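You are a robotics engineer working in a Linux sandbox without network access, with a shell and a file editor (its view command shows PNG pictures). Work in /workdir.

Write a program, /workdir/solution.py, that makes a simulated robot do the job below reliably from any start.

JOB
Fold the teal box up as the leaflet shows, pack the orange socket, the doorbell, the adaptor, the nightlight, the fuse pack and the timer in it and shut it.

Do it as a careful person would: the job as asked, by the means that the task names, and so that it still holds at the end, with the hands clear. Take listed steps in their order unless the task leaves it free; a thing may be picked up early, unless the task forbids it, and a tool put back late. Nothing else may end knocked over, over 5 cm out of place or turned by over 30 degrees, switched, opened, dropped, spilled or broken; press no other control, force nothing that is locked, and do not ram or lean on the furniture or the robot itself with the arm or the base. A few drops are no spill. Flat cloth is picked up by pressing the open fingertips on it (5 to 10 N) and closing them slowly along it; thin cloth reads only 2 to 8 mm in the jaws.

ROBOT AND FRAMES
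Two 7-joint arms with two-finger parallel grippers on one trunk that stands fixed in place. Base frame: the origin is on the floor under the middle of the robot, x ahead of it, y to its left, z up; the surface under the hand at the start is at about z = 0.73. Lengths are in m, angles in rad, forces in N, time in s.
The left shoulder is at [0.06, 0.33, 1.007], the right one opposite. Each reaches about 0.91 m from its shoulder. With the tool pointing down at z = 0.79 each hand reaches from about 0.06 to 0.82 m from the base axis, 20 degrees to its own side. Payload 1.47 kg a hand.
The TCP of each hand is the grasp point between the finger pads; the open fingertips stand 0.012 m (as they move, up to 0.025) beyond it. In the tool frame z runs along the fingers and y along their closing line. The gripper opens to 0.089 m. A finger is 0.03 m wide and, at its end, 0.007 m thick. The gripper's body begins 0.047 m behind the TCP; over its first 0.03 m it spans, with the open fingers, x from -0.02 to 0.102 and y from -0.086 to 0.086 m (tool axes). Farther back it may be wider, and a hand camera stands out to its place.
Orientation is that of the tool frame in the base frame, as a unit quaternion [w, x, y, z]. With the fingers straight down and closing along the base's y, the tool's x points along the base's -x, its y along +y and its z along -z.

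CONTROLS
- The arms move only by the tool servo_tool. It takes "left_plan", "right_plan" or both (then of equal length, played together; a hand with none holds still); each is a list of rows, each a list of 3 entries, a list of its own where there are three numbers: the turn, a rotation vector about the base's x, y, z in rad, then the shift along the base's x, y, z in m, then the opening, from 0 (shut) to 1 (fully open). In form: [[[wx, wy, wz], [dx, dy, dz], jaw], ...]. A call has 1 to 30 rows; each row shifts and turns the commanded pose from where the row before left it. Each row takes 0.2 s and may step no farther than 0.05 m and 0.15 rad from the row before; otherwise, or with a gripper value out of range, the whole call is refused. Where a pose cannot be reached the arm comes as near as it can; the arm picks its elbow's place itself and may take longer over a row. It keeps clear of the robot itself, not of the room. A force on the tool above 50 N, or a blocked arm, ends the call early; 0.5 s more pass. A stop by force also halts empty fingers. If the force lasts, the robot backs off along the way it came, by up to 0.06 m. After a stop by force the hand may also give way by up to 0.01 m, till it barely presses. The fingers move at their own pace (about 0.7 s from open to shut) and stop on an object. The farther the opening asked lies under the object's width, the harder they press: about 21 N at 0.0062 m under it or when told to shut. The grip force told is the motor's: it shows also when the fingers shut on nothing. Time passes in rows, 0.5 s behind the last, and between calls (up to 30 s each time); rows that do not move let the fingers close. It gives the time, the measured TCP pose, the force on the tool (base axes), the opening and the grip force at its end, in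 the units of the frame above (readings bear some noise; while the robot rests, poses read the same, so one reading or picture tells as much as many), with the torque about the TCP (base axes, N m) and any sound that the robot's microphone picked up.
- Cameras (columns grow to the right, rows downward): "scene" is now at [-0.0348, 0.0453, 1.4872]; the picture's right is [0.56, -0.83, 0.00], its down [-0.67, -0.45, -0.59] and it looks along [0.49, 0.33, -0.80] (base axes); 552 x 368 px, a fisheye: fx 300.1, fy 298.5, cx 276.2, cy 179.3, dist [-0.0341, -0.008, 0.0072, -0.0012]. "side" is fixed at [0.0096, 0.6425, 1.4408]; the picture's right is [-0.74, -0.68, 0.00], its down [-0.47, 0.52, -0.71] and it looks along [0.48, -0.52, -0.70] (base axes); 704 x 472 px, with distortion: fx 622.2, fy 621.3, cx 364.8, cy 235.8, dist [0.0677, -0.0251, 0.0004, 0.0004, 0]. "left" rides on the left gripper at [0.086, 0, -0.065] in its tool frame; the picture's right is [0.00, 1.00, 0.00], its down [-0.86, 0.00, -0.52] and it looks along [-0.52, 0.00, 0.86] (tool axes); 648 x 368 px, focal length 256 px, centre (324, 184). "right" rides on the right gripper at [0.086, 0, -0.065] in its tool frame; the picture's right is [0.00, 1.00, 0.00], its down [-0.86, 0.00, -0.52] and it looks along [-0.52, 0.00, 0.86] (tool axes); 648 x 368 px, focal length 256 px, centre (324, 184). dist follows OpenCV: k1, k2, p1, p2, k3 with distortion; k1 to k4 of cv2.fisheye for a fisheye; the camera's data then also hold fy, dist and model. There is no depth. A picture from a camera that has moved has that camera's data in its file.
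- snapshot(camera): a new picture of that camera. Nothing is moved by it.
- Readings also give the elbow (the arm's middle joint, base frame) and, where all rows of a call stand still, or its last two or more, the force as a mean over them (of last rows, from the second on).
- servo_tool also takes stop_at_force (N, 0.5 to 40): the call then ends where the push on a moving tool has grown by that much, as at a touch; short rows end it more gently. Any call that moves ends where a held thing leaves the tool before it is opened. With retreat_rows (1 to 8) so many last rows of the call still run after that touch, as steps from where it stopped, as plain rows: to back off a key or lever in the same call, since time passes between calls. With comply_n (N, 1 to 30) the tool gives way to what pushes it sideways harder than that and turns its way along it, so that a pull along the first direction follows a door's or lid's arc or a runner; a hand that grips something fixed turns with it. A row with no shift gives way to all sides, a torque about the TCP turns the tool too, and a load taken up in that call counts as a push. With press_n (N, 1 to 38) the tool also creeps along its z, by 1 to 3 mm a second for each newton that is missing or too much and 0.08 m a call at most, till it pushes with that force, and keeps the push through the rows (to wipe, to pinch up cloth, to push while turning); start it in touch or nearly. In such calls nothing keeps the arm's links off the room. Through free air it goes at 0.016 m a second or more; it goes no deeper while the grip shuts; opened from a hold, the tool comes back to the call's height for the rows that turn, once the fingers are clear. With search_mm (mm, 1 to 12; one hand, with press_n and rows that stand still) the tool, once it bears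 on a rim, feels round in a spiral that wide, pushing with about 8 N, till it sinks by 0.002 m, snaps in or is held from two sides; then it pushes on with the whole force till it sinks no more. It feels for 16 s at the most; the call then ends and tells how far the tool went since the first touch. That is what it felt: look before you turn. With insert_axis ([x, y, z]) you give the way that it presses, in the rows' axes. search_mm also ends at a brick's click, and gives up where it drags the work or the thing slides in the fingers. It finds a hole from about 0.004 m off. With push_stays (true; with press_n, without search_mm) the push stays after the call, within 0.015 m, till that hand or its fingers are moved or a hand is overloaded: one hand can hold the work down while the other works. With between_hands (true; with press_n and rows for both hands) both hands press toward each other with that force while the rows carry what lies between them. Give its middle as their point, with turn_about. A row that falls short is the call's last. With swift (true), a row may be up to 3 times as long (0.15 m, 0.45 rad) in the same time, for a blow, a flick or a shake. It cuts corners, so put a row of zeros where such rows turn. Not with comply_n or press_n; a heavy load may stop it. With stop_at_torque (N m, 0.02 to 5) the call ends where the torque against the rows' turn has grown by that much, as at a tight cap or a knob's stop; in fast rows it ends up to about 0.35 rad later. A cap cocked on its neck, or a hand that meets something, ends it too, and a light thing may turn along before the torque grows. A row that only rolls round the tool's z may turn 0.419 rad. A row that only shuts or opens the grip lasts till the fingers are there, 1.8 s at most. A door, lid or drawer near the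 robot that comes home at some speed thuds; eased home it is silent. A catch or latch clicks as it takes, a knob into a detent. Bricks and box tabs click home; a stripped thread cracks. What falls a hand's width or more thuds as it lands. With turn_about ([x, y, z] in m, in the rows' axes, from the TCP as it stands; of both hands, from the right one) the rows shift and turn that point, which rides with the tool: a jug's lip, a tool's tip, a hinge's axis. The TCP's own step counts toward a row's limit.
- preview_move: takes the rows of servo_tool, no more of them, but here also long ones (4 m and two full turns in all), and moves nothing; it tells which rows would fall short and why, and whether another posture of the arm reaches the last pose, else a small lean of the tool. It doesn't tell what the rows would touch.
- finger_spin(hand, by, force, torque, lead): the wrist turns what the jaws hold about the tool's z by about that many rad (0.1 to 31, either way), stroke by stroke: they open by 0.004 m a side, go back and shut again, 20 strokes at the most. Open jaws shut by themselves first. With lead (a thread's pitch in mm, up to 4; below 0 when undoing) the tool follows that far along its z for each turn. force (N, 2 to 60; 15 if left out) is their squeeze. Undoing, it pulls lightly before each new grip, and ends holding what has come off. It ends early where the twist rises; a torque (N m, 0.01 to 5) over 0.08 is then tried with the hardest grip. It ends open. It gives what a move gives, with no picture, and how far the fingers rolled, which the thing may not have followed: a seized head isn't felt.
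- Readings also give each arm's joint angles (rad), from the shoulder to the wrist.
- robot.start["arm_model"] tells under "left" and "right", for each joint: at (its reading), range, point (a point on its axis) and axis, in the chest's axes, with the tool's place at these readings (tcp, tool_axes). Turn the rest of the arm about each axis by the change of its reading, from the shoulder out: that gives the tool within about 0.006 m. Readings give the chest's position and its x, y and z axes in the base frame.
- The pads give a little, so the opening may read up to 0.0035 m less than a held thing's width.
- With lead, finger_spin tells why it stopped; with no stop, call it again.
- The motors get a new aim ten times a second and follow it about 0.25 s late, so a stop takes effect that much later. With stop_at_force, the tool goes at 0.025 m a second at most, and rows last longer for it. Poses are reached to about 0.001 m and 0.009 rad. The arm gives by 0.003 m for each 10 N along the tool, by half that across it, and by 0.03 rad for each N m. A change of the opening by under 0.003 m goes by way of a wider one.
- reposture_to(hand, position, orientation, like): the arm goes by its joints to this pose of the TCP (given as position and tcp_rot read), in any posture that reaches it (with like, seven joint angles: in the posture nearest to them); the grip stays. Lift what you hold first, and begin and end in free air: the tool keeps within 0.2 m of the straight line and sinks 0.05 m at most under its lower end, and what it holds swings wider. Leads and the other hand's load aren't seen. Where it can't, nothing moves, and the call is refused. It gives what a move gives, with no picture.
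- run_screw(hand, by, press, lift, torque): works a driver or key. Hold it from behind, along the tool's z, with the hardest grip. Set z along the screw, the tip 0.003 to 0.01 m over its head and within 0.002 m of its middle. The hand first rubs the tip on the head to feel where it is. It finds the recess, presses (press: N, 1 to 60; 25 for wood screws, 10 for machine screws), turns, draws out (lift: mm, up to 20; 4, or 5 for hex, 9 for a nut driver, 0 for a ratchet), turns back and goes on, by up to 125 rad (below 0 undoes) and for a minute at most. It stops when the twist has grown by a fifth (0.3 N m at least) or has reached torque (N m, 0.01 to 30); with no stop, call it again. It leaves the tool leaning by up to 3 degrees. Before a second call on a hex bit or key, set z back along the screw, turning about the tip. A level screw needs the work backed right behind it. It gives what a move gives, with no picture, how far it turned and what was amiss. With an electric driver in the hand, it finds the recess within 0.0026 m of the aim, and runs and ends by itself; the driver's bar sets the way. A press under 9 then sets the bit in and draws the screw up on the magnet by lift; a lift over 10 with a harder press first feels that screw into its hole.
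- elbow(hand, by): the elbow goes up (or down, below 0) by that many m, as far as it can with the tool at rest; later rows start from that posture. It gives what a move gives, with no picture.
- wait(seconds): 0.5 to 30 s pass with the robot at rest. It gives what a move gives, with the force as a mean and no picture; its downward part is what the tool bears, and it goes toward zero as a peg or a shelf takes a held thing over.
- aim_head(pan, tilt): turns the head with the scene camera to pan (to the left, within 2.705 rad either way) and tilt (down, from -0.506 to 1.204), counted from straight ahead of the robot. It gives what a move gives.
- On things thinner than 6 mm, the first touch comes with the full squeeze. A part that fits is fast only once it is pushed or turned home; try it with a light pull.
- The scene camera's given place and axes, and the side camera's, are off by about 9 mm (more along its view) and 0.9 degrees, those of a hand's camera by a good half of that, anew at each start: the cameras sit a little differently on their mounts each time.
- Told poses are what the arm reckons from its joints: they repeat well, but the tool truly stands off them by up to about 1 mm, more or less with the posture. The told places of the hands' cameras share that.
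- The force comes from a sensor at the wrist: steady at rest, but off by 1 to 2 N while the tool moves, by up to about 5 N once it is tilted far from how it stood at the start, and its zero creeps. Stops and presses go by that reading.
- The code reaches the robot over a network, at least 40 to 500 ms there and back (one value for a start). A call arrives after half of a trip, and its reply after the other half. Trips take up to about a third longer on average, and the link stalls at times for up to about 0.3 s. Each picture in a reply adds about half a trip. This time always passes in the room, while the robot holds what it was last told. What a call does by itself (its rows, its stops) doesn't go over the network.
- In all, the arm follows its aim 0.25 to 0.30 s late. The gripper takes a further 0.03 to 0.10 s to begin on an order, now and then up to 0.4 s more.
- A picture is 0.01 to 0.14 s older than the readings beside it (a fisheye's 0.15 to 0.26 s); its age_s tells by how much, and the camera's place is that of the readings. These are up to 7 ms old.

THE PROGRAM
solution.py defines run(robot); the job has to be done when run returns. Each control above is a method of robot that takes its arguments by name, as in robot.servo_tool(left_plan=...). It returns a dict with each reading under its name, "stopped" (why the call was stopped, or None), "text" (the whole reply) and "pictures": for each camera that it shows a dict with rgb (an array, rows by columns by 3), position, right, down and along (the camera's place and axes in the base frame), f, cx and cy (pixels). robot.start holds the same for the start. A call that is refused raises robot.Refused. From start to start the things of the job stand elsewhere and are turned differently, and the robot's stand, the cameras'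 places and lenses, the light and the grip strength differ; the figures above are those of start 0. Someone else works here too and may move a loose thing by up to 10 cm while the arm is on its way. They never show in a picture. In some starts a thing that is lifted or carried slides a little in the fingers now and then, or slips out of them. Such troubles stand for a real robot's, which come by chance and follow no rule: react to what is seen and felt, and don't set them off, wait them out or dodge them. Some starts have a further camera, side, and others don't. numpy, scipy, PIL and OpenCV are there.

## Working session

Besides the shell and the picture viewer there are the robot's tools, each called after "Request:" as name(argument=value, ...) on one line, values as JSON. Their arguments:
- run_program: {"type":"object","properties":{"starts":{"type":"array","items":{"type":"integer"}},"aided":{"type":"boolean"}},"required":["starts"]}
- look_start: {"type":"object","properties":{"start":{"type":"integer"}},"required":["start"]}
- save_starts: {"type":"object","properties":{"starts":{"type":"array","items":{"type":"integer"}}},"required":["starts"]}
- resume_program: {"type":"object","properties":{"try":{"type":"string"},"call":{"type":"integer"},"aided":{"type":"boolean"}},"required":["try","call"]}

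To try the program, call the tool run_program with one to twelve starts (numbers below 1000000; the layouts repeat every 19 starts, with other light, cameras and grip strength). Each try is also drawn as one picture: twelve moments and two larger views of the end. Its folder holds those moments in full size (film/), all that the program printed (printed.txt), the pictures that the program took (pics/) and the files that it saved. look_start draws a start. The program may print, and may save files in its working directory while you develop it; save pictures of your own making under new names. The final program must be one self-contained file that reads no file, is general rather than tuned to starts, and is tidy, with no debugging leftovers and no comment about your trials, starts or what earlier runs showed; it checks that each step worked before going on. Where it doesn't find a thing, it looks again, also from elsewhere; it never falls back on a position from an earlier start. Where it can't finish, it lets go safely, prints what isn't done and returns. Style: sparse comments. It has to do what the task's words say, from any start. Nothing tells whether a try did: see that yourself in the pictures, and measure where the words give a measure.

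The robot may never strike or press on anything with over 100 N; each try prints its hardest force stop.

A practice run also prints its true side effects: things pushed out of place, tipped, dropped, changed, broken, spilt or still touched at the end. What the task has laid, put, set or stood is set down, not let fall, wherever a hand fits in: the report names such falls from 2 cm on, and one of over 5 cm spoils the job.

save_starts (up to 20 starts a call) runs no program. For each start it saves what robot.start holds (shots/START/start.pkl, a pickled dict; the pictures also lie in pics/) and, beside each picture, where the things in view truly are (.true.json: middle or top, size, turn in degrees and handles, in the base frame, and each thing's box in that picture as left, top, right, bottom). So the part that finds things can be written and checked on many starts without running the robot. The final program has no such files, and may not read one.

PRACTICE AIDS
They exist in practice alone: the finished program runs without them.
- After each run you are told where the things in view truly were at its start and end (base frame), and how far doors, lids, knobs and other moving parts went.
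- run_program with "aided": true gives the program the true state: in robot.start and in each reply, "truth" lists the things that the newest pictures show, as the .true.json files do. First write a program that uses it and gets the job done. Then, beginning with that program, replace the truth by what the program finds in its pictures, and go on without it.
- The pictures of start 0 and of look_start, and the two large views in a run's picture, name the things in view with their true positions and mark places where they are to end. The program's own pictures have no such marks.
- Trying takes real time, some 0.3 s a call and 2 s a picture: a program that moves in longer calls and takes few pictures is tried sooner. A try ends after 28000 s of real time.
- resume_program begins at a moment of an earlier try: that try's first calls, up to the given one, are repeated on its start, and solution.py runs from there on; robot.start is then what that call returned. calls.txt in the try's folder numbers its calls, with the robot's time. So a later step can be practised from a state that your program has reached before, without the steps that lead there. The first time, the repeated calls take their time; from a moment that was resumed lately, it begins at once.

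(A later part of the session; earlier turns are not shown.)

Request:
run_program(starts=[76,78,80,81,83,84,85,86,88,89,91,93], aided=true)

```text
start 76: the program ran to its end; ended at 1383 s after 651 calls; force stops 4, the hardest at 61 N; side effects: none; picture: runs/058_start76/film.png
truly, at the start (base frame, m): teal box middle [0.36, 0.038, 0.731], turned 174.0 degrees; orange socket middle [0.271, 0.306, 0.74], turned -83.0 degrees; teal box inside top [0.36, 0.037, 0.733], turned 174.0 degrees; doorbell middle [0.373, 0.266, 0.74], turned 12.0 degrees; adaptor middle [0.495, 0.377, 0.74], turned -111.0 degrees; nightlight middle [0.389, 0.363, 0.74], turned 30.0 degrees; fuse pack middle [0.615, 0.217, 0.74], turned 171.0 degrees; timer middle [0.523, 0.249, 0.74], turned 76.0 degrees; teal box left side middle [0.475, 0.025, 0.731], turned to 0.0 degrees (shut 90.0, open 0.0); teal box left front ear middle [0.486, 0.125, 0.731], turned to -0.0 degrees (shut 90.0, open 0.0); teal box front wall middle [0.371, 0.136, 0.731], turned to -0.0 degrees (shut 90.0, open 0.0); teal box wall top middle [0.374, 0.164, 0.731], turned to -0.0 degrees (shut 90.0, open 0.0); teal box inner wall middle [0.377, 0.191, 0.731], turned to -0.0 degrees (shut 90.0, open 0.0); teal box left back ear middle [0.464, -0.072, 0.731], turned to 0.0 degrees (shut 90.0, open 0.0); box leaflet middle [0.658, -0.076, 0.863], turned -92.0 degrees; teal box back wall middle [0.349, -0.06, 0.731], turned to -0.0 degrees (shut 90.0, open 0.0)
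truly, at the end (base frame, m): teal box middle [0.323, -0.006, 0.731], turned -88.0 degrees; teal box right lid wing middle [0.329, -0.094, 0.783], turned to 87.7 degrees (shut 90.0, open 0.0); teal box left lid wing middle [0.324, 0.082, 0.783], turned to 87.7 degrees (shut 90.0, open 0.0); teal box right side middle [0.326, -0.098, 0.756], turned to 89.7 degrees (shut 90.0, open 0.0); teal box left side middle [0.321, 0.086, 0.756], turned to 89.7 degrees (shut 90.0, open 0.0); teal box lid middle [0.335, -0.006, 0.8], turned to 78.1 degrees (shut 90.0, open 0.0); teal box lid flap middle [0.263, -0.008, 0.799], turned to 89.6 degrees (shut 90.0, open 0.0); teal box left back ear middle [0.392, 0.06, 0.756], turned to 89.3 degrees (shut 90.0, open 0.0); teal box wall top middle [0.252, -0.008, 0.78], turned to 94.6 degrees (shut 90.0, open 0.0); teal box inner wall middle [0.256, -0.008, 0.756], turned to 84.5 degrees (shut 90.0, open 0.0); teal box front wall middle [0.249, -0.008, 0.756], turned to 89.4 degrees (shut 90.0, open 0.0); teal box back wall middle [0.399, -0.004, 0.756], turned to 85.8 degrees (shut 90.0, open 0.0); box leaflet middle [0.658, -0.076, 0.863], turned -92.0 degrees
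truly, parts that move: teal box left side turns from 90 (shut) to 0 (open) degrees: 0 at the start, 0 to 136.1 on the way, 89.7 at the end; teal box left front ear turns from 90 (shut) to 0 (open) degrees: -0 at the start, -2.2 to 143.1 on the way, 89.6 at the end; teal box front wall turns from 90 (shut) to 0 (open) degrees: -0 at the start, -0 to 90.6 on the way, 89.4 at the end; teal box wall top turns from 90 (shut) to 0 (open) degrees: -0 at the start, -0 to 97.5 on the way, 94.6 at the end; teal box inner wall turns from 90 (shut) to 0 (open) degrees: -0 at the start, -0 to 108.8 on the way, 84.5 at the end; teal box left back ear turns from 90 (shut) to 0 (open) degrees: 0 at the start, -2.3 to 162.1 on the way, 89.3 at the end; teal box back wall turns from 90 (shut) to 0 (open) degrees: -0 at the start, -0.4 to 90.5 on the way, 85.8 at the end; teal box left lid wing turns from 90 (shut) to 0 (open) degrees: 0 at the start, -0.3 to 107.5 on the way, 87.7 at the end
Trouble while trying to tuck the flap in: a move was stopped: stopped in row 5 (left hand): the force on the tool passed its limit at 54 N (the readings are from after the stop); the commanded pose is now the measured one
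Trouble while trying to tuck the flap in: a move was stopped: stopped in row 5 (left hand): the force on the tool passed its limit at 58 N (the readings are from after the stop); the commanded pose is now the measured one
Trouble while trying to tuck the flap in: a move was stopped: stopped in row 5 (left hand): the force on the tool passed its limit at 58 N (the readings are from after the stop); the commanded pose is now the measured one
Trouble while trying to tuck the flap in: a move was stopped: stopped in row 5 (left hand): the force on the tool passed its limit at 61 N (the readings are from after the stop); the commanded pose is now the measured one

start 78: the program ran to its end; ended at 613 s after 335 calls; force stops 0; side effects: none; picture: runs/058_start78/film.png
truly, at the start (base frame, m): teal box middle [0.483, -0.193, 0.731], turned 179.0 degrees; orange socket middle [0.496, 0.066, 0.74], turned -170.0 degrees; teal box inside top [0.483, -0.195, 0.733], turned 179.0 degrees; doorbell middle [0.564, 0.179, 0.74], turned 115.0 degrees; adaptor middle [0.726, 0.12, 0.74], turned 20.0 degrees; nightlight middle [0.711, -0.037, 0.74], turned -155.0 degrees; fuse pack middle [0.386, 0.167, 0.74], turned 161.0 degrees; timer middle [0.611, 0.03, 0.74], turned -99.0 degrees; teal box front wall middle [0.484, -0.094, 0.731], turned to -0.0 degrees (shut 90.0, open 0.0); teal box right side middle [0.367, -0.191, 0.731], turned to 0.0 degrees (shut 90.0, open 0.0); teal box right front ear middle [0.368, -0.091, 0.731], turned to -0.0 degrees (shut 90.0, open 0.0); teal box wall top middle [0.485, -0.066, 0.731], turned to -0.0 degrees (shut 90.0, open 0.0); teal box inner wall middle [0.485, -0.039, 0.731], turned to -0.0 degrees (shut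 90.0, open 0.0); teal box back wall middle [0.481, -0.292, 0.731], turned to -0.0 degrees (shut 90.0, open 0.0); teal box right back ear middle [0.365, -0.289, 0.731], turned to 0.0 degrees (shut 90.0, open 0.0); teal box left side middle [0.599, -0.195, 0.731], turned to 0.0 degrees (shut 90.0, open 0.0)
truly, at the end (base frame, m): teal box middle [0.466, -0.004, 0.732], turned 180.0 degrees; orange socket middle [0.49, 0.29, 0.74], turned 90.0 degrees; teal box inside top [0.466, -0.005, 0.733], turned 180.0 degrees; doorbell middle [0.566, 0.274, 0.74], turned 90.0 degrees; adaptor middle [0.727, 0.275, 0.74], turned 90.0 degrees; nightlight middle [0.693, 0.35, 0.74], turned -90.0 degrees; fuse pack middle [0.402, 0.275, 0.74], turned 180.0 degrees; timer middle [0.64, 0.283, 0.74], turned 180.0 degrees; teal box right front ear middle [0.399, 0.074, 0.76], turned to 76.1 degrees (shut 90.0, open 0.0); teal box left front ear middle [0.556, 0.076, 0.769], turned to 72.8 degrees (shut 90.0, open 0.0); teal box right back ear middle [0.398, -0.071, 0.76], turned to 96.5 degrees (shut 90.0, open 0.0); teal box left back ear middle [0.556, -0.072, 0.768], turned to 96.2 degrees (shut 90.0, open 0.0); teal box front wall middle [0.466, 0.095, 0.732], turned to 0.0 degrees (shut 90.0, open 0.0); teal box back wall middle [0.466, -0.103, 0.731], turned to -0.0 degrees (shut 90.0, open 0.0); teal box wall top middle [0.466, 0.123, 0.732], turned to -0.1 degrees (shut 90.0, open 0.0); teal box inner wall middle [0.466, 0.15, 0.732], turned to 0.0 degrees (shut 90.0, open 0.0)
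truly, parts that move: teal box front wall turns from 90 (shut) to 0 (open) degrees: -0 at the start, -1.8 to 0.5 on the way, 0 at the end; teal box right side turns from 90 (shut) to 0 (open) degrees: 0 at the start, 0 to 137.3 on the way, 81.7 at the end; teal box right front ear turns from 90 (shut) to 0 (open) degrees: -0 at the start, -3.9 to 146.2 on the way, 76.1 at the end; teal box wall top turns from 90 (shut) to 0 (open) degrees: -0 at the start, -0.1 to -0 on the way, -0.1 at the end; teal box inner wall turns from 90 (shut) to 0 (open) degrees: -0 at the start, -0 to -0 on the way, 0 at the end; teal box back wall turns from 90 (shut) to 0 (open) degrees: -0 at the start, -1.1 to 0.7 on the way, -0 at the end; teal box right back ear turns from 90 (shut) to 0 (open) degrees: 0 at the start, -4 to 161.7 on the way, 96.5 at the end; teal box left side turns from 90 (shut) to 0 (open) degrees: 0 at the start, 0 to 135.4 on the way, 43 at the end
Trouble while trying to fold and lock the front wall: the inner wall does not close against the front wall
Trouble while trying to fold and lock the front wall: the inner wall does not close against the front wall
Trouble while trying to fold and lock the front wall: the inner wall does not close against the front wall
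Trouble while trying to fold and lock the front wall: the inner wall does not close against the front wall

start 80: the program ran to its end; ended at 1151 s after 512 calls; force stops 0; side effects: none; picture: runs/058_start80/film.png
truly, at the start (base frame, m): teal box middle [0.539, -0.127, 0.731], turned 147.0 degrees; orange socket middle [0.551, 0.262, 0.74], turned -50.0 degrees; teal box inside top [0.538, -0.129, 0.733], turned 147.0 degrees; doorbell middle [0.409, 0.042, 0.74], turned -148.0 degrees; adaptor middle [0.755, 0.212, 0.74], turned 138.0 degrees; nightlight middle [0.673, 0.072, 0.74], turned 28.0 degrees; fuse pack middle [0.562, 0.125, 0.74], turned -159.0 degrees; timer middle [0.472, 0.143, 0.74], turned 2.0 degrees; teal box right back ear middle [0.388, -0.145, 0.731], turned to 0.0 degrees (shut 90.0, open 0.0); teal box right side middle [0.442, -0.063, 0.731], turned to 0.0 degrees (shut 90.0, open 0.0); teal box right lid wing middle [0.343, -0.232, 0.731], turned to 0.0 degrees (shut 90.0, open 0.0); teal box right front ear middle [0.497, 0.02, 0.731], turned to -0.0 degrees (shut 90.0, open 0.0); teal box back wall middle [0.484, -0.21, 0.731], turned to -0.0 degrees (shut 90.0, open 0.0); teal box lid middle [0.433, -0.288, 0.731], turned to -0.0 degrees (shut 90.0, open 0.0); teal box front wall middle [0.593, -0.045, 0.731], turned to -0.0 degrees (shut 90.0, open 0.0); teal box wall top middle [0.608, -0.021, 0.731], turned to -0.0 degrees (shut 90.0, open 0.0)
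truly, at the end (base frame, m): teal box middle [0.419, 0.001, 0.731], turned -90.0 degrees; orange socket middle [0.467, -0.034, 0.743], turned 90.0 degrees; teal box inside top [0.421, 0.001, 0.733], turned -90.0 degrees; doorbell middle [0.374, -0.003, 0.743], turned -90.0 degrees; adaptor middle [0.412, -0.053, 0.743], turned 180.0 degrees; nightlight middle [0.47, 0.049, 0.743], turned 179.0 degrees; fuse pack middle [0.419, -0.002, 0.743], turned -90.0 degrees; timer middle [0.408, 0.052, 0.743], turned 0.0 degrees; teal box left lid wing middle [0.424, 0.089, 0.762], turned to 87.8 degrees (shut 90.0, open 0.0); teal box right lid wing middle [0.423, -0.087, 0.762], turned to 87.7 degrees (shut 90.0, open 0.0); teal box left side middle [0.42, 0.092, 0.756], turned to 89.7 degrees (shut 90.0, open 0.0); teal box right side middle [0.419, -0.091, 0.756], turned to 89.2 degrees (shut 90.0, open 0.0); teal box left front ear middle [0.349, 0.064, 0.756], turned to 89.6 degrees (shut 90.0, open 0.0); teal box right back ear middle [0.49, -0.064, 0.756], turned to 89.5 degrees (shut 90.0, open 0.0); teal box left back ear middle [0.491, 0.064, 0.756], turned to 89.4 degrees (shut 90.0, open 0.0); teal box right front ear middle [0.348, -0.061, 0.756], turned to 89.6 degrees (shut 90.0, open 0.0)
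truly, parts that move: teal box right back ear turns from 90 (shut) to 0 (open) degrees: 0 at the start, -4 to 161.7 on the way, 89.5 at the end; teal box right side turns from 90 (shut) to 0 (open) degrees: 0 at the start, 0 to 137.3 on the way, 89.2 at the end; teal box right lid wing turns from 90 (shut) to 0 (open) degrees: 0 at the start, -0.5 to 107.3 on the way, 87.7 at the end; teal box right front ear turns from 90 (shut) to 0 (open) degrees: -0 at the start, -3.9 to 145.2 on the way, 89.6 at the end; teal box back wall turns from 90 (shut) to 0 (open) degrees: -0 at the start, -0.3 to 90.5 on the way, 87.4 at the end; teal box lid turns from 90 (shut) to 0 (open) degrees: -0 at the start, -0.3 to 92.4 on the way, 92.4 at the end; teal box front wall turns from 90 (shut) to 0 (open) degrees: -0 at the start, -0 to 90.8 on the way, 89.5 at the end; teal box wall top turns from 90 (shut) to 0 (open) degrees: -0 at the start, -0.1 to 97.7 on the way, 81.1 at the end

start 81: the program ran to its end; ended at 938 s after 478 calls; force stops 0; side effects: none; picture: runs/058_start81/film.png
truly, at the start (base frame, m): teal box middle [0.459, -0.228, 0.731], turned -148.0 degrees; orange socket middle [0.62, 0.209, 0.74], turned 11.0 degrees; teal box inside top [0.46, -0.229, 0.733], turned -148.0 degrees; doorbell middle [0.399, 0.097, 0.74], turned -127.0 degrees; adaptor middle [0.619, 0.091, 0.74], turned 102.0 degrees; nightlight middle [0.35, -0.037, 0.74], turned -87.0 degrees; fuse pack middle [0.483, 0.017, 0.74], turned -74.0 degrees; timer middle [0.612, 0.003, 0.74], turned 32.0 degrees; teal box front wall middle [0.406, -0.144, 0.731], turned to -0.0 degrees (shut 90.0, open 0.0); teal box wall top middle [0.391, -0.121, 0.731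], turned to -0.0 degrees (shut 90.0, open 0.0); teal box inner wall middle [0.377, -0.097, 0.731], turned to -0.0 degrees (shut 90.0, open 0.0); teal box left front ear middle [0.504, -0.081, 0.731], turned to -0.0 degrees (shut 90.0, open 0.0); teal box left side middle [0.557, -0.166, 0.731], turned to 0.0 degrees (shut 90.0, open 0.0); teal box right front ear middle [0.307, -0.205, 0.731], turned to -0.0 degrees (shut 90.0, open 0.0); teal box right side middle [0.36, -0.29, 0.731], turned to 0.0 degrees (shut 90.0, open 0.0); teal box back wall middle [0.511, -0.311, 0.731], turned to -0.0 degrees (shut 90.0, open 0.0)
truly, at the end (base frame, m): teal box middle [0.38, 0.001, 0.731], turned -90.0 degrees; orange socket middle [0.433, -0.033, 0.743], turned 87.0 degrees; teal box inside top [0.381, 0.001, 0.733], turned -90.0 degrees; doorbell middle [0.337, 0.001, 0.743], turned -90.0 degrees; adaptor middle [0.521, 0.266, 0.74], turned 0.0 degrees; nightlight middle [0.432, 0.05, 0.743], turned 180.0 degrees; fuse pack middle [0.46, 0.334, 0.74], turned -135.0 degrees; teal box left lid wing middle [0.53, 0.099, 0.826], turned to 55.6 degrees (shut 90.0, open 0.0); teal box right lid wing middle [0.53, -0.097, 0.826], turned to 54.6 degrees (shut 90.0, open 0.0); teal box left side middle [0.38, 0.093, 0.756], turned to 89.8 degrees (shut 90.0, open 0.0); teal box right side middle [0.38, -0.091, 0.756], turned to 88.8 degrees (shut 90.0, open 0.0); teal box left back ear middle [0.452, 0.065, 0.756], turned to 87.4 degrees (shut 90.0, open 0.0); teal box right back ear middle [0.452, -0.063, 0.757], turned to 87.0 degrees (shut 90.0, open 0.0); teal box wall top middle [0.309, 0.001, 0.781], turned to 80.8 degrees (shut 90.0, open 0.0); teal box lid flap middle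 [0.581, 0.001, 0.882], turned to 60.4 degrees (shut 90.0, open 0.0); teal box lid middle [0.539, 0.001, 0.813], turned to 5.9 degrees (shut 90.0, open 0.0)
truly, parts that move: teal box front wall turns from 90 (shut) to 0 (open) degrees: -0 at the start, -0 to 90.8 on the way, 89.5 at the end; teal box wall top turns from 90 (shut) to 0 (open) degrees: -0 at the start, -0 to 97.7 on the way, 80.8 at the end; teal box inner wall turns from 90 (shut) to 0 (open) degrees: -0 at the start, -0 to 109 on the way, 98.3 at the end; teal box left front ear turns from 90 (shut) to 0 (open) degrees: -0 at the start, -0.7 to 145.8 on the way, 89.6 at the end; teal box left side turns from 90 (shut) to 0 (open) degrees: 0 at the start, 0 to 134.9 on the way, 89.8 at the end; teal box right front ear turns from 90 (shut) to 0 (open) degrees: -0 at the start, -5.4 to 144.8 on the way, 89.6 at the end; teal box right side turns from 90 (shut) to 0 (open) degrees: 0 at the start, 0 to 138.3 on the way, 88.8 at the end; teal box back wall turns from 90 (shut) to 0 (open) degrees: -0 at the start, -0.3 to 40.5 on the way, 40.5 at the end
Trouble while trying to pack the things: the box was lost from sight
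Trouble while trying to pack the things: the box was lost from sight
Trouble while trying to pack the things: the box was lost from sight
Trouble while trying to pack the things: the box was lost from sight

start 83: the program ran to its end; ended at 1035 s after 482 calls; force stops 1, the hardest at 50 N; side effects: none; picture: runs/058_start83/film.png
truly, at the start (base frame, m): teal box middle [0.486, -0.064, 0.731], turned -167.0 degrees; orange socket middle [0.313, 0.351, 0.74], turned -70.0 degrees; teal box inside top [0.486, -0.066, 0.733], turned -167.0 degrees; doorbell middle [0.642, 0.293, 0.74], turned -94.0 degrees; adaptor middle [0.452, 0.156, 0.74], turned 91.0 degrees; nightlight middle [0.577, 0.421, 0.74], turned -6.0 degrees; fuse pack middle [0.498, 0.321, 0.74], turned -10.0 degrees; timer middle [0.527, 0.201, 0.74], turned -22.0 degrees; teal box front wall middle [0.463, 0.032, 0.731], turned to -0.0 degrees (shut 90.0, open 0.0); teal box left side middle [0.599, -0.038, 0.731], turned to 0.0 degrees (shut 90.0, open 0.0); teal box left front ear middle [0.576, 0.059, 0.731], turned to -0.0 degrees (shut 90.0, open 0.0); teal box wall top middle [0.457, 0.059, 0.731], turned to -0.0 degrees (shut 90.0, open 0.0); teal box inner wall middle [0.45, 0.086, 0.731], turned to -0.0 degrees (shut 90.0, open 0.0); teal box back wall middle [0.508, -0.161, 0.731], turned to -0.0 degrees (shut 90.0, open 0.0); teal box left back ear middle [0.621, -0.134, 0.731], turned to 0.0 degrees (shut 90.0, open 0.0); box leaflet middle [0.778, -0.058, 0.863], turned -94.0 degrees
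truly, at the end (base frame, m): teal box middle [0.375, -0.002, 0.731], turned -90.0 degrees; orange socket middle [0.425, -0.039, 0.743], turned -92.0 degrees; teal box inside top [0.377, -0.002, 0.733], turned -90.0 degrees; doorbell middle [0.332, -0.006, 0.743], turned -90.0 degrees; adaptor middle [0.371, -0.057, 0.743], turned 179.0 degrees; nightlight middle [0.427, 0.046, 0.743], turned 180.0 degrees; fuse pack middle [0.376, -0.006, 0.743], turned 90.0 degrees; timer middle [0.366, 0.05, 0.743], turned -1.0 degrees; teal box right lid wing middle [0.378, -0.09, 0.762], turned to 87.7 degrees (shut 90.0, open 0.0); teal box left lid wing middle [0.38, 0.086, 0.762], turned to 87.7 degrees (shut 90.0, open 0.0); teal box right side middle [0.374, -0.094, 0.756], turned to 89.2 degrees (shut 90.0, open 0.0); teal box left side middle [0.376, 0.09, 0.756], turned to 89.4 degrees (shut 90.0, open 0.0); teal box left back ear middle [0.447, 0.062, 0.756], turned to 89.4 degrees (shut 90.0, open 0.0); teal box right front ear middle [0.304, -0.064, 0.756], turned to 89.6 degrees (shut 90.0, open 0.0); teal box left front ear middle [0.305, 0.061, 0.756], turned to 89.6 degrees (shut 90.0, open 0.0); teal box lid middle [0.382, -0.002, 0.781], turned to 92.2 degrees (shut 90.0, open 0.0)
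truly, parts that move: teal box front wall turns from 90 (shut) to 0 (open) degrees: -0 at the start, -0 to 90.7 on the way, 89.5 at the end; teal box left side turns from 90 (shut) to 0 (open) degrees: 0 at the start, 0 to 134.7 on the way, 89.4 at the end; teal box left front ear turns from 90 (shut) to 0 (open) degrees: -0 at the start, -0.5 to 146.9 on the way, 89.6 at the end; teal box wall top turns from 90 (shut) to 0 (open) degrees: -0 at the start, -0 to 97.3 on the way, 80.2 at the end; teal box inner wall turns from 90 (shut) to 0 (open) degrees: -0 at the start, -0 to 109.8 on the way, 98.8 at the end; teal box back wall turns from 90 (shut) to 0 (open) degrees: -0 at the start, -0.3 to 90.5 on the way, 87.4 at the end; teal box left back ear turns from 90 (shut) to 0 (open) degrees: 0 at the start, -0.5 to 157.4 on the way, 89.4 at the end; teal box right side turns from 90 (shut) to 0 (open) degrees: 0 at the start, 0 to 137.8 on the way, 89.2 at the end
Trouble while trying to pack the things: the box was lost from sight

start 84: the program ran to its end; ended at 1056 s after 523 calls; force stops 0; side effects: none; picture: runs/058_start84/film.png
truly, at the start (base frame, m): teal box middle [0.486, -0.1, 0.731], turned -175.0 degrees; orange socket middle [0.351, 0.178, 0.74], turned -78.0 degrees; teal box inside top [0.486, -0.102, 0.733], turned -175.0 degrees; doorbell middle [0.588, 0.111, 0.74], turned -89.0 degrees; adaptor middle [0.427, 0.145, 0.74], turned 151.0 degrees; nightlight middle [0.709, 0.194, 0.74], turned -143.0 degrees; fuse pack middle [0.473, 0.288, 0.74], turned -175.0 degrees; timer middle [0.54, 0.338, 0.74], turned 21.0 degrees; teal box right side middle [0.371, -0.111, 0.731], turned to 0.0 degrees (shut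 90.0, open 0.0); teal box right front ear middle [0.362, -0.011, 0.731], turned to -0.0 degrees (shut 90.0, open 0.0); teal box front wall middle [0.478, -0.002, 0.731], turned to -0.0 degrees (shut 90.0, open 0.0); teal box right back ear middle [0.379, -0.208, 0.731], turned to 0.0 degrees (shut 90.0, open 0.0); teal box wall top middle [0.475, 0.026, 0.731], turned to -0.0 degrees (shut 90.0, open 0.0); teal box back wall middle [0.495, -0.199, 0.731], turned to -0.0 degrees (shut 90.0, open 0.0); teal box inner wall middle [0.473, 0.053, 0.731], turned to -0.0 degrees (shut 90.0, open 0.0); teal box left side middle [0.602, -0.09, 0.731], turned to 0.0 degrees (shut 90.0, open 0.0)
truly, at the end (base frame, m): teal box middle [0.377, -0.001, 0.731], turned -90.0 degrees; orange socket middle [0.428, -0.039, 0.743], turned 88.0 degrees; teal box inside top [0.378, -0.001, 0.733], turned -90.0 degrees; doorbell middle [0.334, -0.006, 0.743], turned -90.0 degrees; adaptor middle [0.375, -0.056, 0.743], turned 180.0 degrees; nightlight middle [0.428, 0.05, 0.743], turned -180.0 degrees; fuse pack middle [0.378, -0.006, 0.743], turned -90.0 degrees; timer middle [0.367, 0.051, 0.743], turned 0.0 degrees; teal box left lid wing middle [0.381, 0.087, 0.762], turned to 87.7 degrees (shut 90.0, open 0.0); teal box right lid wing middle [0.381, -0.088, 0.762], turned to 87.7 degrees (shut 90.0, open 0.0); teal box left side middle [0.377, 0.091, 0.756], turned to 89.2 degrees (shut 90.0, open 0.0); teal box right side middle [0.377, -0.093, 0.756], turned to 89.2 degrees (shut 90.0, open 0.0); teal box left back ear middle [0.448, 0.064, 0.756], turned to 89.4 degrees (shut 90.0, open 0.0); teal box right back ear middle [0.448, -0.065, 0.756], turned to 89.5 degrees (shut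 90.0, open 0.0); teal box left front ear middle [0.306, 0.062, 0.756], turned to 89.6 degrees (shut 90.0, open 0.0); teal box right front ear middle [0.306, -0.063, 0.756], turned to 89.6 degrees (shut 90.0, open 0.0)
truly, parts that move: teal box right side turns from 90 (shut) to 0 (open) degrees: 0 at the start, 0 to 137.2 on the way, 89.2 at the end; teal box right front ear turns from 90 (shut) to 0 (open) degrees: -0 at the start, -3.7 to 144.9 on the way, 89.6 at the end; teal box front wall turns from 90 (shut) to 0 (open) degrees: -0 at the start, -0 to 90.7 on the way, 89.5 at the end; teal box right back ear turns from 90 (shut) to 0 (open) degrees: 0 at the start, -3.8 to 161.1 on the way, 89.5 at the end; teal box wall top turns from 90 (shut) to 0 (open) degrees: -0 at the start, -0 to 97.2 on the way, 82.4 at the end; teal box back wall turns from 90 (shut) to 0 (open) degrees: -0 at the start, -0.3 to 90.2 on the way, 87.4 at the end; teal box inner wall turns from 90 (shut) to 0 (open) degrees: -0 at the start, -0 to 109.5 on the way, 96.7 at the end; teal box left side turns from 90 (shut) to 0 (open) degrees: 0 at the start, 0 to 135.5 on the way, 89.2 at the end

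start 85: the program ran to its end; ended at 967 s after 460 calls; force stops 0; side effects: none; picture: runs/058_start85/film.png
truly, at the start (base frame, m): teal box middle [0.422, -0.035, 0.731], turned -175.0 degrees; orange socket middle [0.419, 0.262, 0.74], turned -180.0 degrees; teal box inside top [0.422, -0.037, 0.733], turned -175.0 degrees; doorbell middle [0.429, 0.384, 0.74], turned -91.0 degrees; adaptor middle [0.618, 0.311, 0.74], turned -179.0 degrees; nightlight middle [0.321, 0.336, 0.74], turned 120.0 degrees; fuse pack middle [0.469, 0.206, 0.74], turned -88.0 degrees; timer middle [0.543, 0.212, 0.74], turned 88.0 degrees; teal box right side middle [0.306, -0.045, 0.731], turned to 0.0 degrees (shut 90.0, open 0.0); teal box front wall middle [0.413, 0.063, 0.731], turned to -0.0 degrees (shut 90.0, open 0.0); teal box back wall middle [0.431, -0.133, 0.731], turned to -0.0 degrees (shut 90.0, open 0.0); teal box wall top middle [0.411, 0.091, 0.731], turned to -0.0 degrees (shut 90.0, open 0.0); teal box right front ear middle [0.298, 0.054, 0.731], turned to -0.0 degrees (shut 90.0, open 0.0); teal box right back ear middle [0.315, -0.143, 0.731], turned to 0.0 degrees (shut 90.0, open 0.0); teal box inner wall middle [0.408, 0.118, 0.731], turned to -0.0 degrees (shut 90.0, open 0.0); teal box left side middle [0.538, -0.025, 0.731], turned to 0.0 degrees (shut 90.0, open 0.0)
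truly, at the end (base frame, m): teal box middle [0.373, 0.0, 0.731], turned -90.0 degrees; orange socket middle [0.424, -0.038, 0.743], turned -91.0 degrees; teal box inside top [0.375, 0.0, 0.733], turned -90.0 degrees; doorbell middle [0.328, -0.005, 0.743], turned -90.0 degrees; adaptor middle [0.369, -0.056, 0.743], turned 180.0 degrees; nightlight middle [0.424, 0.049, 0.743], turned -180.0 degrees; fuse pack middle [0.372, -0.004, 0.743], turned 90.0 degrees; timer middle [0.362, 0.051, 0.743], turned 0.0 degrees; teal box left lid wing middle [0.376, 0.087, 0.762], turned to 87.8 degrees (shut 90.0, open 0.0); teal box right lid wing middle [0.377, -0.088, 0.762], turned to 87.7 degrees (shut 90.0, open 0.0); teal box left side middle [0.372, 0.091, 0.756], turned to 89.6 degrees (shut 90.0, open 0.0); teal box right side middle [0.373, -0.092, 0.756], turned to 89.2 degrees (shut 90.0, open 0.0); teal box left back ear middle [0.443, 0.064, 0.756], turned to 89.5 degrees (shut 90.0, open 0.0); teal box right back ear middle [0.444, -0.064, 0.756], turned to 89.6 degrees (shut 90.0, open 0.0); teal box left front ear middle [0.302, 0.062, 0.756], turned to 89.6 degrees (shut 90.0, open 0.0); teal box right front ear middle [0.302, -0.063, 0.756], turned to 89.6 degrees (shut 90.0, open 0.0)
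truly, parts that move: teal box right side turns from 90 (shut) to 0 (open) degrees: 0 at the start, 0 to 137.3 on the way, 89.2 at the end; teal box front wall turns from 90 (shut) to 0 (open) degrees: -0 at the start, -0 to 90.7 on the way, 89.5 at the end; teal box back wall turns from 90 (shut) to 0 (open) degrees: -0 at the start, -0.4 to 90.4 on the way, 87.4 at the end; teal box wall top turns from 90 (shut) to 0 (open) degrees: -0 at the start, -0.1 to 97.5 on the way, 81.7 at the end; teal box right front ear turns from 90 (shut) to 0 (open) degrees: -0 at the start, -3.9 to 147.4 on the way, 89.6 at the end; teal box right back ear turns from 90 (shut) to 0 (open) degrees: 0 at the start, -4 to 160.9 on the way, 89.6 at the end; teal box inner wall turns from 90 (shut) to 0 (open) degrees: -0 at the start, -0 to 108.7 on the way, 97.4 at the end; teal box left side turns from 90 (shut) to 0 (open) degrees: 0 at the start, 0 to 135.6 on the way, 89.6 at the end

start 86: the program ran to its end; ended at 1075 s after 495 calls; force stops 0; side effects: none; picture: runs/058_start86/film.png
truly, at the start (base frame, m): teal box middle [0.503, -0.128, 0.731], turned 173.0 degrees; orange socket middle [0.591, 0.26, 0.74], turned -87.0 degrees; teal box inside top [0.503, -0.129, 0.733], turned 173.0 degrees; doorbell middle [0.399, 0.191, 0.74], turned -49.0 degrees; adaptor middle [0.675, 0.129, 0.74], turned -55.0 degrees; nightlight middle [0.5, 0.157, 0.74], turned 149.0 degrees; fuse pack middle [0.524, 0.28, 0.74], turned 18.0 degrees; timer middle [0.578, 0.112, 0.74], turned -17.0 degrees; teal box right side middle [0.388, -0.114, 0.731], turned to 0.0 degrees (shut 90.0, open 0.0); teal box right front ear middle [0.399, -0.015, 0.731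], turned to -0.0 degrees (shut 90.0, open 0.0); teal box right back ear middle [0.377, -0.212, 0.731], turned to 0.0 degrees (shut 90.0, open 0.0); teal box front wall middle [0.514, -0.03, 0.731], turned to -0.0 degrees (shut 90.0, open 0.0); teal box back wall middle [0.492, -0.226, 0.731], turned to -0.0 degrees (shut 90.0, open 0.0); teal box wall top middle [0.518, -0.002, 0.731], turned to -0.0 degrees (shut 90.0, open 0.0); teal box right lid wing middle [0.376, -0.31, 0.731], turned to 0.0 degrees (shut 90.0, open 0.0); teal box inner wall middle [0.521, 0.025, 0.731], turned to -0.0 degrees (shut 90.0, open 0.0)
truly, at the end (base frame, m): teal box middle [0.38, 0.001, 0.731], turned -91.0 degrees; orange socket middle [0.43, -0.036, 0.743], turned 88.0 degrees; teal box inside top [0.382, 0.001, 0.733], turned -91.0 degrees; doorbell middle [0.339, -0.004, 0.743], turned -90.0 degrees; adaptor middle [0.377, -0.054, 0.743], turned 179.0 degrees; nightlight middle [0.432, 0.048, 0.743], turned -180.0 degrees; fuse pack middle [0.382, -0.004, 0.743], turned 90.0 degrees; timer middle [0.371, 0.051, 0.743], turned 0.0 degrees; teal box left lid wing middle [0.384, 0.089, 0.762], turned to 87.7 degrees (shut 90.0, open 0.0); teal box right lid wing middle [0.383, -0.087, 0.762], turned to 87.7 degrees (shut 90.0, open 0.0); teal box left side middle [0.381, 0.093, 0.756], turned to 89.2 degrees (shut 90.0, open 0.0); teal box right side middle [0.379, -0.091, 0.756], turned to 89.2 degrees (shut 90.0, open 0.0); teal box left front ear middle [0.31, 0.064, 0.756], turned to 89.6 degrees (shut 90.0, open 0.0); teal box right back ear middle [0.45, -0.064, 0.756], turned to 90.2 degrees (shut 90.0, open 0.0); teal box right front ear middle [0.309, -0.061, 0.756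], turned to 89.6 degrees (shut 90.0, open 0.0); teal box left back ear middle [0.452, 0.064, 0.756], turned to 89.8 degrees (shut 90.0, open 0.0)
truly, parts that move: teal box right side turns from 90 (shut) to 0 (open) degrees: 0 at the start, 0 to 136.4 on the way, 89.2 at the end; teal box right front ear turns from 90 (shut) to 0 (open) degrees: -0 at the start, -2.6 to 147.3 on the way, 89.6 at the end; teal box right back ear turns from 90 (shut) to 0 (open) degrees: 0 at the start, -2.8 to 161.5 on the way, 90.2 at the end; teal box front wall turns from 90 (shut) to 0 (open) degrees: -0 at the start, -0 to 90.8 on the way, 89.4 at the end; teal box back wall turns from 90 (shut) to 0 (open) degrees: -0 at the start, -0.5 to 90.3 on the way, 88 at the end; teal box wall top turns from 90 (shut) to 0 (open) degrees: -0 at the start, -0 to 97.7 on the way, 83.1 at the end; teal box right lid wing turns from 90 (shut) to 0 (open) degrees: 0 at the start, -0.3 to 107.7 on the way, 87.7 at the end; teal box inner wall turns from 90 (shut) to 0 (open) degrees: -0 at the start, -0 to 109.3 on the way, 96 at the end

start 88: the program ran to its end; ended at 2845 s after 1597 calls; force stops 0; side effects: timer was let fall 4 cm into its place; picture: runs/058_start88/film.png
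truly, at the start (base frame, m): teal box middle [0.525, -0.052, 0.731], turned -143.0 degrees; orange socket middle [0.406, 0.305, 0.74], turned 152.0 degrees; teal box inside top [0.526, -0.054, 0.733], turned -143.0 degrees; doorbell middle [0.426, 0.188, 0.74], turned 75.0 degrees; adaptor middle [0.531, 0.188, 0.74], turned -94.0 degrees; nightlight middle [0.677, 0.277, 0.74], turned 83.0 degrees; fuse pack middle [0.506, 0.318, 0.74], turned -30.0 degrees; timer middle [0.634, 0.158, 0.74], turned -35.0 degrees; teal box front wall middle [0.465, 0.026, 0.731], turned to -0.0 degrees (shut 90.0, open 0.0); teal box wall top middle [0.448, 0.048, 0.731], turned to -0.0 degrees (shut 90.0, open 0.0); teal box right front ear middle [0.372, -0.043, 0.731], turned to -0.0 degrees (shut 90.0, open 0.0); teal box inner wall middle [0.431, 0.07, 0.731], turned to -0.0 degrees (shut 90.0, open 0.0); teal box right side middle [0.432, -0.123, 0.731], turned to 0.0 degrees (shut 90.0, open 0.0); teal box left front ear middle [0.556, 0.098, 0.731], turned to -0.0 degrees (shut 90.0, open 0.0); teal box left side middle [0.617, 0.019, 0.731], turned to 0.0 degrees (shut 90.0, open 0.0); teal box back wall middle [0.585, -0.131, 0.731], turned to -0.0 degrees (shut 90.0, open 0.0)
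truly, at the end (base frame, m): teal box middle [0.525, -0.052, 0.731], turned -143.0 degrees; orange socket middle [0.406, 0.305, 0.74], turned 152.0 degrees; teal box inside top [0.526, -0.054, 0.733], turned -143.0 degrees; doorbell middle [0.579, 0.275, 0.74], turned 90.0 degrees; adaptor middle [0.572, 0.364, 0.74], turned -91.0 degrees; nightlight middle [0.703, 0.307, 0.74], turned 71.0 degrees; fuse pack middle [0.506, 0.318, 0.74], turned -30.0 degrees; timer middle [0.698, 0.265, 0.74], turned -114.0 degrees; teal box right back ear middle [0.492, -0.201, 0.731], turned to 0.0 degrees (shut 90.0, open 0.0); teal box right lid wing middle [0.56, -0.271, 0.731], turned to 0.0 degrees (shut 90.0, open 0.0); teal box right side middle [0.432, -0.123, 0.731], turned to 0.0 degrees (shut 90.0, open 0.0); teal box back wall middle [0.585, -0.131, 0.731], turned to -0.0 degrees (shut 90.0, open 0.0); teal box lid middle [0.642, -0.205, 0.731], turned to 0.0 degrees (shut 90.0, open 0.0); teal box right front ear middle [0.372, -0.043, 0.731], turned to -0.0 degrees (shut 90.0, open 0.0); teal box lid flap middle [0.696, -0.275, 0.731], turned to 0.0 degrees (shut 90.0, open 0.0); teal box left front ear middle [0.556, 0.098, 0.731], turned to -0.0 degrees (shut 90.0, open 0.0)
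truly, parts that move: teal box front wall turns from 90 (shut) to 0 (open) degrees: -0 at the start, -0 to -0 on the way, -0 at the end; teal box wall top turns from 90 (shut) to 0 (open) degrees: -0 at the start, -0 to -0 on the way, -0 at the end; teal box right front ear turns from 90 (shut) to 0 (open) degrees: -0 at the start, -0 to -0 on the way, -0 at the end; teal box inner wall turns from 90 (shut) to 0 (open) degrees: -0 at the start, -0 to -0 on the way, -0 at the end; teal box right side turns from 90 (shut) to 0 (open) degrees: 0 at the start, 0 to 0 on the way, 0 at the end; teal box left front ear turns from 90 (shut) to 0 (open) degrees: -0 at the start, -0 to -0 on the way, -0 at the end; teal box left side turns from 90 (shut) to 0 (open) degrees: 0 at the start, 0 to 0 on the way, 0 at the end; teal box back wall turns from 90 (shut) to 0 (open) degrees: -0 at the start, -0 to -0 on the way, -0 at the end

start 89: the program ran to its end; ended at 1222 s after 542 calls; force stops 0; side effects: none; picture: runs/058_start89/film.png
truly, at the start (base frame, m): teal box middle [0.41, -0.159, 0.732], turned -157.0 degrees; orange socket middle [0.334, 0.068, 0.74], turned -52.0 degrees; teal box inside top [0.411, -0.16, 0.733], turned -157.0 degrees; doorbell middle [0.49, 0.074, 0.74], turned -61.0 degrees; adaptor middle [0.481, 0.16, 0.74], turned -17.0 degrees; nightlight middle [0.54, 0.254, 0.74], turned -79.0 degrees; fuse pack middle [0.382, 0.199, 0.74], turned 5.0 degrees; timer middle [0.576, 0.052, 0.74], turned 31.0 degrees; teal box left back ear middle [0.555, -0.205, 0.732], turned to -0.0 degrees (shut 90.0, open 0.0); teal box left side middle [0.517, -0.114, 0.732], turned to -0.0 degrees (shut 90.0, open 0.0);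 box leaflet middle [0.758, -0.252, 0.863], turned -77.0 degrees; teal box left lid wing middle [0.583, -0.298, 0.731], turned to 0.0 degrees (shut 90.0, open 0.0); teal box back wall middle [0.448, -0.25, 0.732], turned to -0.1 degrees (shut 90.0, open 0.0); teal box lid middle [0.484, -0.336, 0.731], turned to 0.1 degrees (shut 90.0, open 0.0); teal box left front ear middle [0.479, -0.022, 0.732], turned to -0.0 degrees (shut 90.0, open 0.0); teal box front wall middle [0.372, -0.068, 0.732], turned to -0.0 degrees (shut 90.0, open 0.0)
truly, at the end (base frame, m): teal box middle [0.338, -0.001, 0.731], turned -90.0 degrees; orange socket middle [0.389, -0.035, 0.743], turned -91.0 degrees; teal box inside top [0.34, -0.001, 0.733], turned -90.0 degrees; doorbell middle [0.292, -0.008, 0.743], turned -90.0 degrees; adaptor middle [0.335, -0.058, 0.743], turned -180.0 degrees; nightlight middle [0.389, 0.05, 0.743], turned -180.0 degrees; fuse pack middle [0.338, -0.007, 0.743], turned 90.0 degrees; timer middle [0.327, 0.05, 0.743], turned 0.0 degrees; teal box left lid wing middle [0.341, 0.086, 0.762], turned to 87.7 degrees (shut 90.0, open 0.0); teal box right lid wing middle [0.342, -0.089, 0.762], turned to 87.7 degrees (shut 90.0, open 0.0); teal box left side middle [0.338, 0.09, 0.756], turned to 89.4 degrees (shut 90.0, open 0.0); teal box right side middle [0.339, -0.093, 0.756], turned to 89.1 degrees (shut 90.0, open 0.0); teal box left front ear middle [0.267, 0.061, 0.756], turned to 89.6 degrees (shut 90.0, open 0.0); teal box left back ear middle [0.409, 0.063, 0.756], turned to 89.5 degrees (shut 90.0, open 0.0); teal box right back ear middle [0.409, -0.065, 0.756], turned to 90.7 degrees (shut 90.0, open 0.0); teal box right front ear middle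 [0.268, -0.064, 0.756], turned to 89.6 degrees (shut 90.0, open 0.0)
truly, parts that move: teal box left back ear turns from 90 (shut) to 0 (open) degrees: -0 at the start, -1.5 to 156.3 on the way, 89.5 at the end; teal box left side turns from 90 (shut) to 0 (open) degrees: -0 at the start, -0 to 135.5 on the way, 89.4 at the end; teal box left lid wing turns from 90 (shut) to 0 (open) degrees: 0 at the start, -0.3 to 107.6 on the way, 87.7 at the end; teal box back wall turns from 90 (shut) to 0 (open) degrees: -0.1 at the start, -0.8 to 90 on the way, 88.2 at the end; teal box lid turns from 90 (shut) to 0 (open) degrees: 0.1 at the start, -0.3 to 91.6 on the way, 91.6 at the end; teal box left front ear turns from 90 (shut) to 0 (open) degrees: -0 at the start, -1.5 to 147 on the way, 89.6 at the end; teal box front wall turns from 90 (shut) to 0 (open) degrees: -0 at the start, -0 to 91 on the way, 89.5 at the end; teal box right side turns from 90 (shut) to 0 (open) degrees: -0 at the start, -0 to 136.8 on the way, 89.1 at the end
Trouble while trying to pack the things: the box was lost from sight

start 91: the program ran to its end; ended at 1072 s after 518 calls; force stops 0; side effects: none; picture: runs/058_start91/film.png
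truly, at the start (base frame, m): teal box middle [0.343, -0.042, 0.731], turned 170.0 degrees; orange socket middle [0.301, 0.166, 0.743], turned 61.0 degrees; teal box inside top [0.343, -0.043, 0.733], turned 170.0 degrees; doorbell middle [0.36, 0.364, 0.74], turned -77.0 degrees; adaptor middle [0.226, 0.138, 0.74], turned -162.0 degrees; nightlight middle [0.5, 0.165, 0.74], turned -63.0 degrees; fuse pack middle [0.417, 0.244, 0.74], turned -154.0 degrees; timer middle [0.624, 0.219, 0.74], turned 176.0 degrees; teal box left side middle [0.457, -0.061, 0.732], turned to -0.0 degrees (shut 90.0, open 0.0); box leaflet middle [0.706, -0.06, 0.863], turned -81.0 degrees; teal box left front ear middle [0.474, 0.038, 0.732], turned to -0.0 degrees (shut 90.0, open 0.0); teal box left back ear middle [0.441, -0.158, 0.731], turned to 0.0 degrees (shut 90.0, open 0.0); teal box front wall middle [0.359, 0.056, 0.732], turned to 0.0 degrees (shut 90.0, open 0.0); teal box wall top middle [0.364, 0.083, 0.732], turned to -0.0 degrees (shut 90.0, open 0.0); teal box back wall middle [0.326, -0.139, 0.731], turned to -0.0 degrees (shut 90.0, open 0.0); teal box inner wall middle [0.368, 0.11, 0.731], turned to -0.0 degrees (shut 90.0, open 0.0)
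truly, at the end (base frame, m): teal box middle [0.339, 0.0, 0.731], turned -90.0 degrees; orange socket middle [0.357, -0.036, 0.743], turned 0.0 degrees; teal box inside top [0.341, 0.0, 0.733], turned -90.0 degrees; doorbell middle [0.294, -0.004, 0.743], turned -90.0 degrees; adaptor middle [0.346, -0.043, 0.764], turned 90.0 degrees; nightlight middle [0.39, 0.049, 0.743], turned -180.0 degrees; fuse pack middle [0.338, 0.021, 0.743], turned -90.0 degrees; timer middle [0.33, 0.035, 0.763], turned -180.0 degrees; teal box left lid wing middle [0.343, 0.087, 0.762], turned to 87.7 degrees (shut 90.0, open 0.0); teal box right lid wing middle [0.343, -0.088, 0.762], turned to 87.7 degrees (shut 90.0, open 0.0); teal box left side middle [0.339, 0.091, 0.756], turned to 89.4 degrees (shut 90.0, open 0.0); teal box right side middle [0.339, -0.092, 0.756], turned to 89.2 degrees (shut 90.0, open 0.0); teal box left back ear middle [0.41, 0.064, 0.756], turned to 89.4 degrees (shut 90.0, open 0.0); teal box right back ear middle [0.41, -0.064, 0.756], turned to 89.7 degrees (shut 90.0, open 0.0); teal box left front ear middle [0.268, 0.062, 0.756], turned to 89.6 degrees (shut 90.0, open 0.0); teal box right front ear middle [0.268, -0.063, 0.756], turned to 89.6 degrees (shut 90.0, open 0.0)
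truly, parts that move: teal box left side turns from 90 (shut) to 0 (open) degrees: -0 at the start, -0 to 135.5 on the way, 89.4 at the end; teal box left front ear turns from 90 (shut) to 0 (open) degrees: -0 at the start, -1.5 to 147.2 on the way, 89.6 at the end; teal box left back ear turns from 90 (shut) to 0 (open) degrees: 0 at the start, -1.6 to 160.8 on the way, 89.4 at the end; teal box front wall turns from 90 (shut) to 0 (open) degrees: 0 at the start, 0 to 90.8 on the way, 89.5 at the end; teal box wall top turns from 90 (shut) to 0 (open) degrees: -0 at the start, -0.1 to 97.2 on the way, 80.7 at the end; teal box back wall turns from 90 (shut) to 0 (open) degrees: -0 at the start, -0.4 to 90.3 on the way, 87.4 at the end; teal box inner wall turns from 90 (shut) to 0 (open) degrees: -0 at the start, -0 to 109.8 on the way, 98.3 at the end; teal box left lid wing turns from 90 (shut) to 0 (open) degrees: 0 at the start, 0 to 108.1 on the way, 87.7 at the end

start 93: the program ran to its end; ended at 1160 s after 528 calls; force stops 0; side effects: none; picture: runs/058_start93/film.png
truly, at the start (base frame, m): teal box middle [0.386, -0.214, 0.731], turned 171.0 degrees; orange socket middle [0.26, -0.008, 0.74], turned 7.0 degrees; teal box inside top [0.386, -0.216, 0.733], turned 171.0 degrees; doorbell middle [0.46, 0.031, 0.74], turned 75.0 degrees; adaptor middle [0.487, 0.135, 0.74], turned 49.0 degrees; nightlight middle [0.575, -0.054, 0.74], turned -81.0 degrees; fuse pack middle [0.525, 0.246, 0.74], turned -121.0 degrees; timer middle [0.327, 0.145, 0.74], turned 136.0 degrees; teal box front wall middle [0.402, -0.117, 0.731], turned to -0.0 degrees (shut 90.0, open 0.0); teal box left side middle [0.501, -0.233, 0.731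], turned to 0.0 degrees (shut 90.0, open 0.0); teal box wall top middle [0.406, -0.089, 0.731], turned to -0.0 degrees (shut 90.0, open 0.0); teal box left front ear middle [0.517, -0.134, 0.731], turned to -0.0 degrees (shut 90.0, open 0.0); teal box back wall middle [0.371, -0.312, 0.731], turned to -0.0 degrees (shut 90.0, open 0.0); teal box inner wall middle [0.41, -0.062, 0.731], turned to -0.0 degrees (shut 90.0, open 0.0); teal box right side middle [0.272, -0.196, 0.731], turned to 0.0 degrees (shut 90.0, open 0.0); teal box left back ear middle [0.486, -0.329, 0.731], turned to 0.0 degrees (shut 90.0, open 0.0)
truly, at the end (base frame, m): teal box middle [0.374, 0.0, 0.731], turned -90.0 degrees; orange socket middle [0.424, -0.033, 0.743], turned 90.0 degrees; teal box inside top [0.376, 0.0, 0.733], turned -90.0 degrees; doorbell middle [0.331, -0.004, 0.743], turned -90.0 degrees; adaptor middle [0.37, -0.054, 0.743], turned 180.0 degrees; nightlight middle [0.425, 0.046, 0.743], turned 179.0 degrees; fuse pack middle [0.372, -0.003, 0.743], turned 90.0 degrees; timer middle [0.362, 0.049, 0.743], turned 0.0 degrees; teal box right lid wing middle [0.378, -0.088, 0.762], turned to 87.7 degrees (shut 90.0, open 0.0); teal box left lid wing middle [0.378, 0.087, 0.762], turned to 87.7 degrees (shut 90.0, open 0.0); teal box right side middle [0.374, -0.092, 0.756], turned to 89.2 degrees (shut 90.0, open 0.0); teal box left side middle [0.374, 0.091, 0.756], turned to 89.4 degrees (shut 90.0, open 0.0); teal box right back ear middle [0.445, -0.065, 0.756], turned to 89.4 degrees (shut 90.0, open 0.0); teal box left back ear middle [0.445, 0.064, 0.756], turned to 89.4 degrees (shut 90.0, open 0.0); teal box right front ear middle [0.303, -0.063, 0.756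], turned to 89.6 degrees (shut 90.0, open 0.0); teal box left front ear middle [0.303, 0.062, 0.756], turned to 89.6 degrees (shut 90.0, open 0.0)
truly, parts that move: teal box front wall turns from 90 (shut) to 0 (open) degrees: -0 at the start, -0 to 90.7 on the way, 89.5 at the end; teal box left side turns from 90 (shut) to 0 (open) degrees: 0 at the start, 0 to 136.9 on the way, 89.4 at the end; teal box wall top turns from 90 (shut) to 0 (open) degrees: -0 at the start, -0.1 to 97.1 on the way, 81.6 at the end; teal box left front ear turns from 90 (shut) to 0 (open) degrees: -0 at the start, -3.2 to 144.2 on the way, 89.6 at the end; teal box back wall turns from 90 (shut) to 0 (open) degrees: -0 at the start, -0.5 to 90.4 on the way, 87.4 at the end; teal box inner wall turns from 90 (shut) to 0 (open) degrees: -0 at the start, -0 to 109.3 on the way, 97.5 at the end; teal box right side turns from 90 (shut) to 0 (open) degrees: 0 at the start, 0 to 135.4 on the way, 89.2 at the end; teal box left back ear turns from 90 (shut) to 0 (open) degrees: 0 at the start, -3.4 to 160.2 on the way, 89.4 at the end
```

```bash
cd /workdir; W=130 dev/lg 058 'FAILED|PRINT|NOT DONE|LOST|Error|END' | head -70; for d in runs/058*; do echo -n "$(grep -c FORCED $d/log.txt) "; done
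```

```text
## runs/058_start76
   PRINT Trouble while trying to tuck the flap in: a move was stopped: stopped in row 5 (left hand): the force on the tool passed 
   NOT DONE
   PRINT Trouble while trying to tuck the flap in: a move was stopped: stopped in row 5 (left hand): the force on the tool passed 
   NOT DONE
   PRINT Trouble while trying to tuck the flap in: a move was stopped: stopped in row 5 (left hand): the force on the tool passed 
   NOT DONE
   PRINT Trouble while trying to tuck the flap in: a move was stopped: stopped in row 5 (left hand): the force on the tool passed 
   NOT DONE
== FAILED Failed('four attempts to tuck the flap in have failed')
## runs/058_start78
   PRINT Trouble while trying to fold and lock the front wall: the inner wall does not close against the front wall
   NOT DONE
   PRINT Trouble while trying to fold and lock the front wall: the inner wall does not close against the front wall
   NOT DONE
   PRINT Trouble while trying to fold and lock the front wall: the inner wall does not close against the front wall
   NOT DONE
   PRINT Trouble while trying to fold and lock the front wall: the inner wall does not close against the front wall
   NOT DONE
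== FAILED Failed('four attempts to fold and lock the front wall have failed')
## runs/058_start80
== END 512 1149.9
## runs/058_start81
   LOST
   PRINT Trouble while trying to pack the things: the box was lost from sight
   NOT DONE
   LOST
   PRINT Trouble while trying to pack the things: the box was lost from sight
   NOT DONE
   LOST
   PRINT Trouble while trying to pack the things: the box was lost from sight
   NOT DONE
   LOST
   PRINT Trouble while trying to pack the things: the box was lost from sight
   NOT DONE
== FAILED Failed('four attempts to pack the things have failed')
## runs/058_start83
   LOST
   PRINT Trouble while trying to pack the things: the box was lost from sight
   NOT DONE
== END 482 1034.1
## runs/058_start84
== END 523 1055.8
## runs/058_start85
== END 460 966.8
## runs/058_start86
== END 495 1074.5
## runs/058_start88
   NOT DONE
   NOT DONE
   NOT DONE
   NOT DONE
== FAILED Failed('four attempts to clear a space have failed')
## runs/058_start89
   LOST
   PRINT Trouble while trying to pack the things: the box was lost from sight
   NOT DONE
== END 542 1221.3
## runs/058_start91
== END 518 1071.8
## runs/058_start93
== END 528 1159.5
4 1 3 1 3 3 3 2 2 3 1 4 
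```

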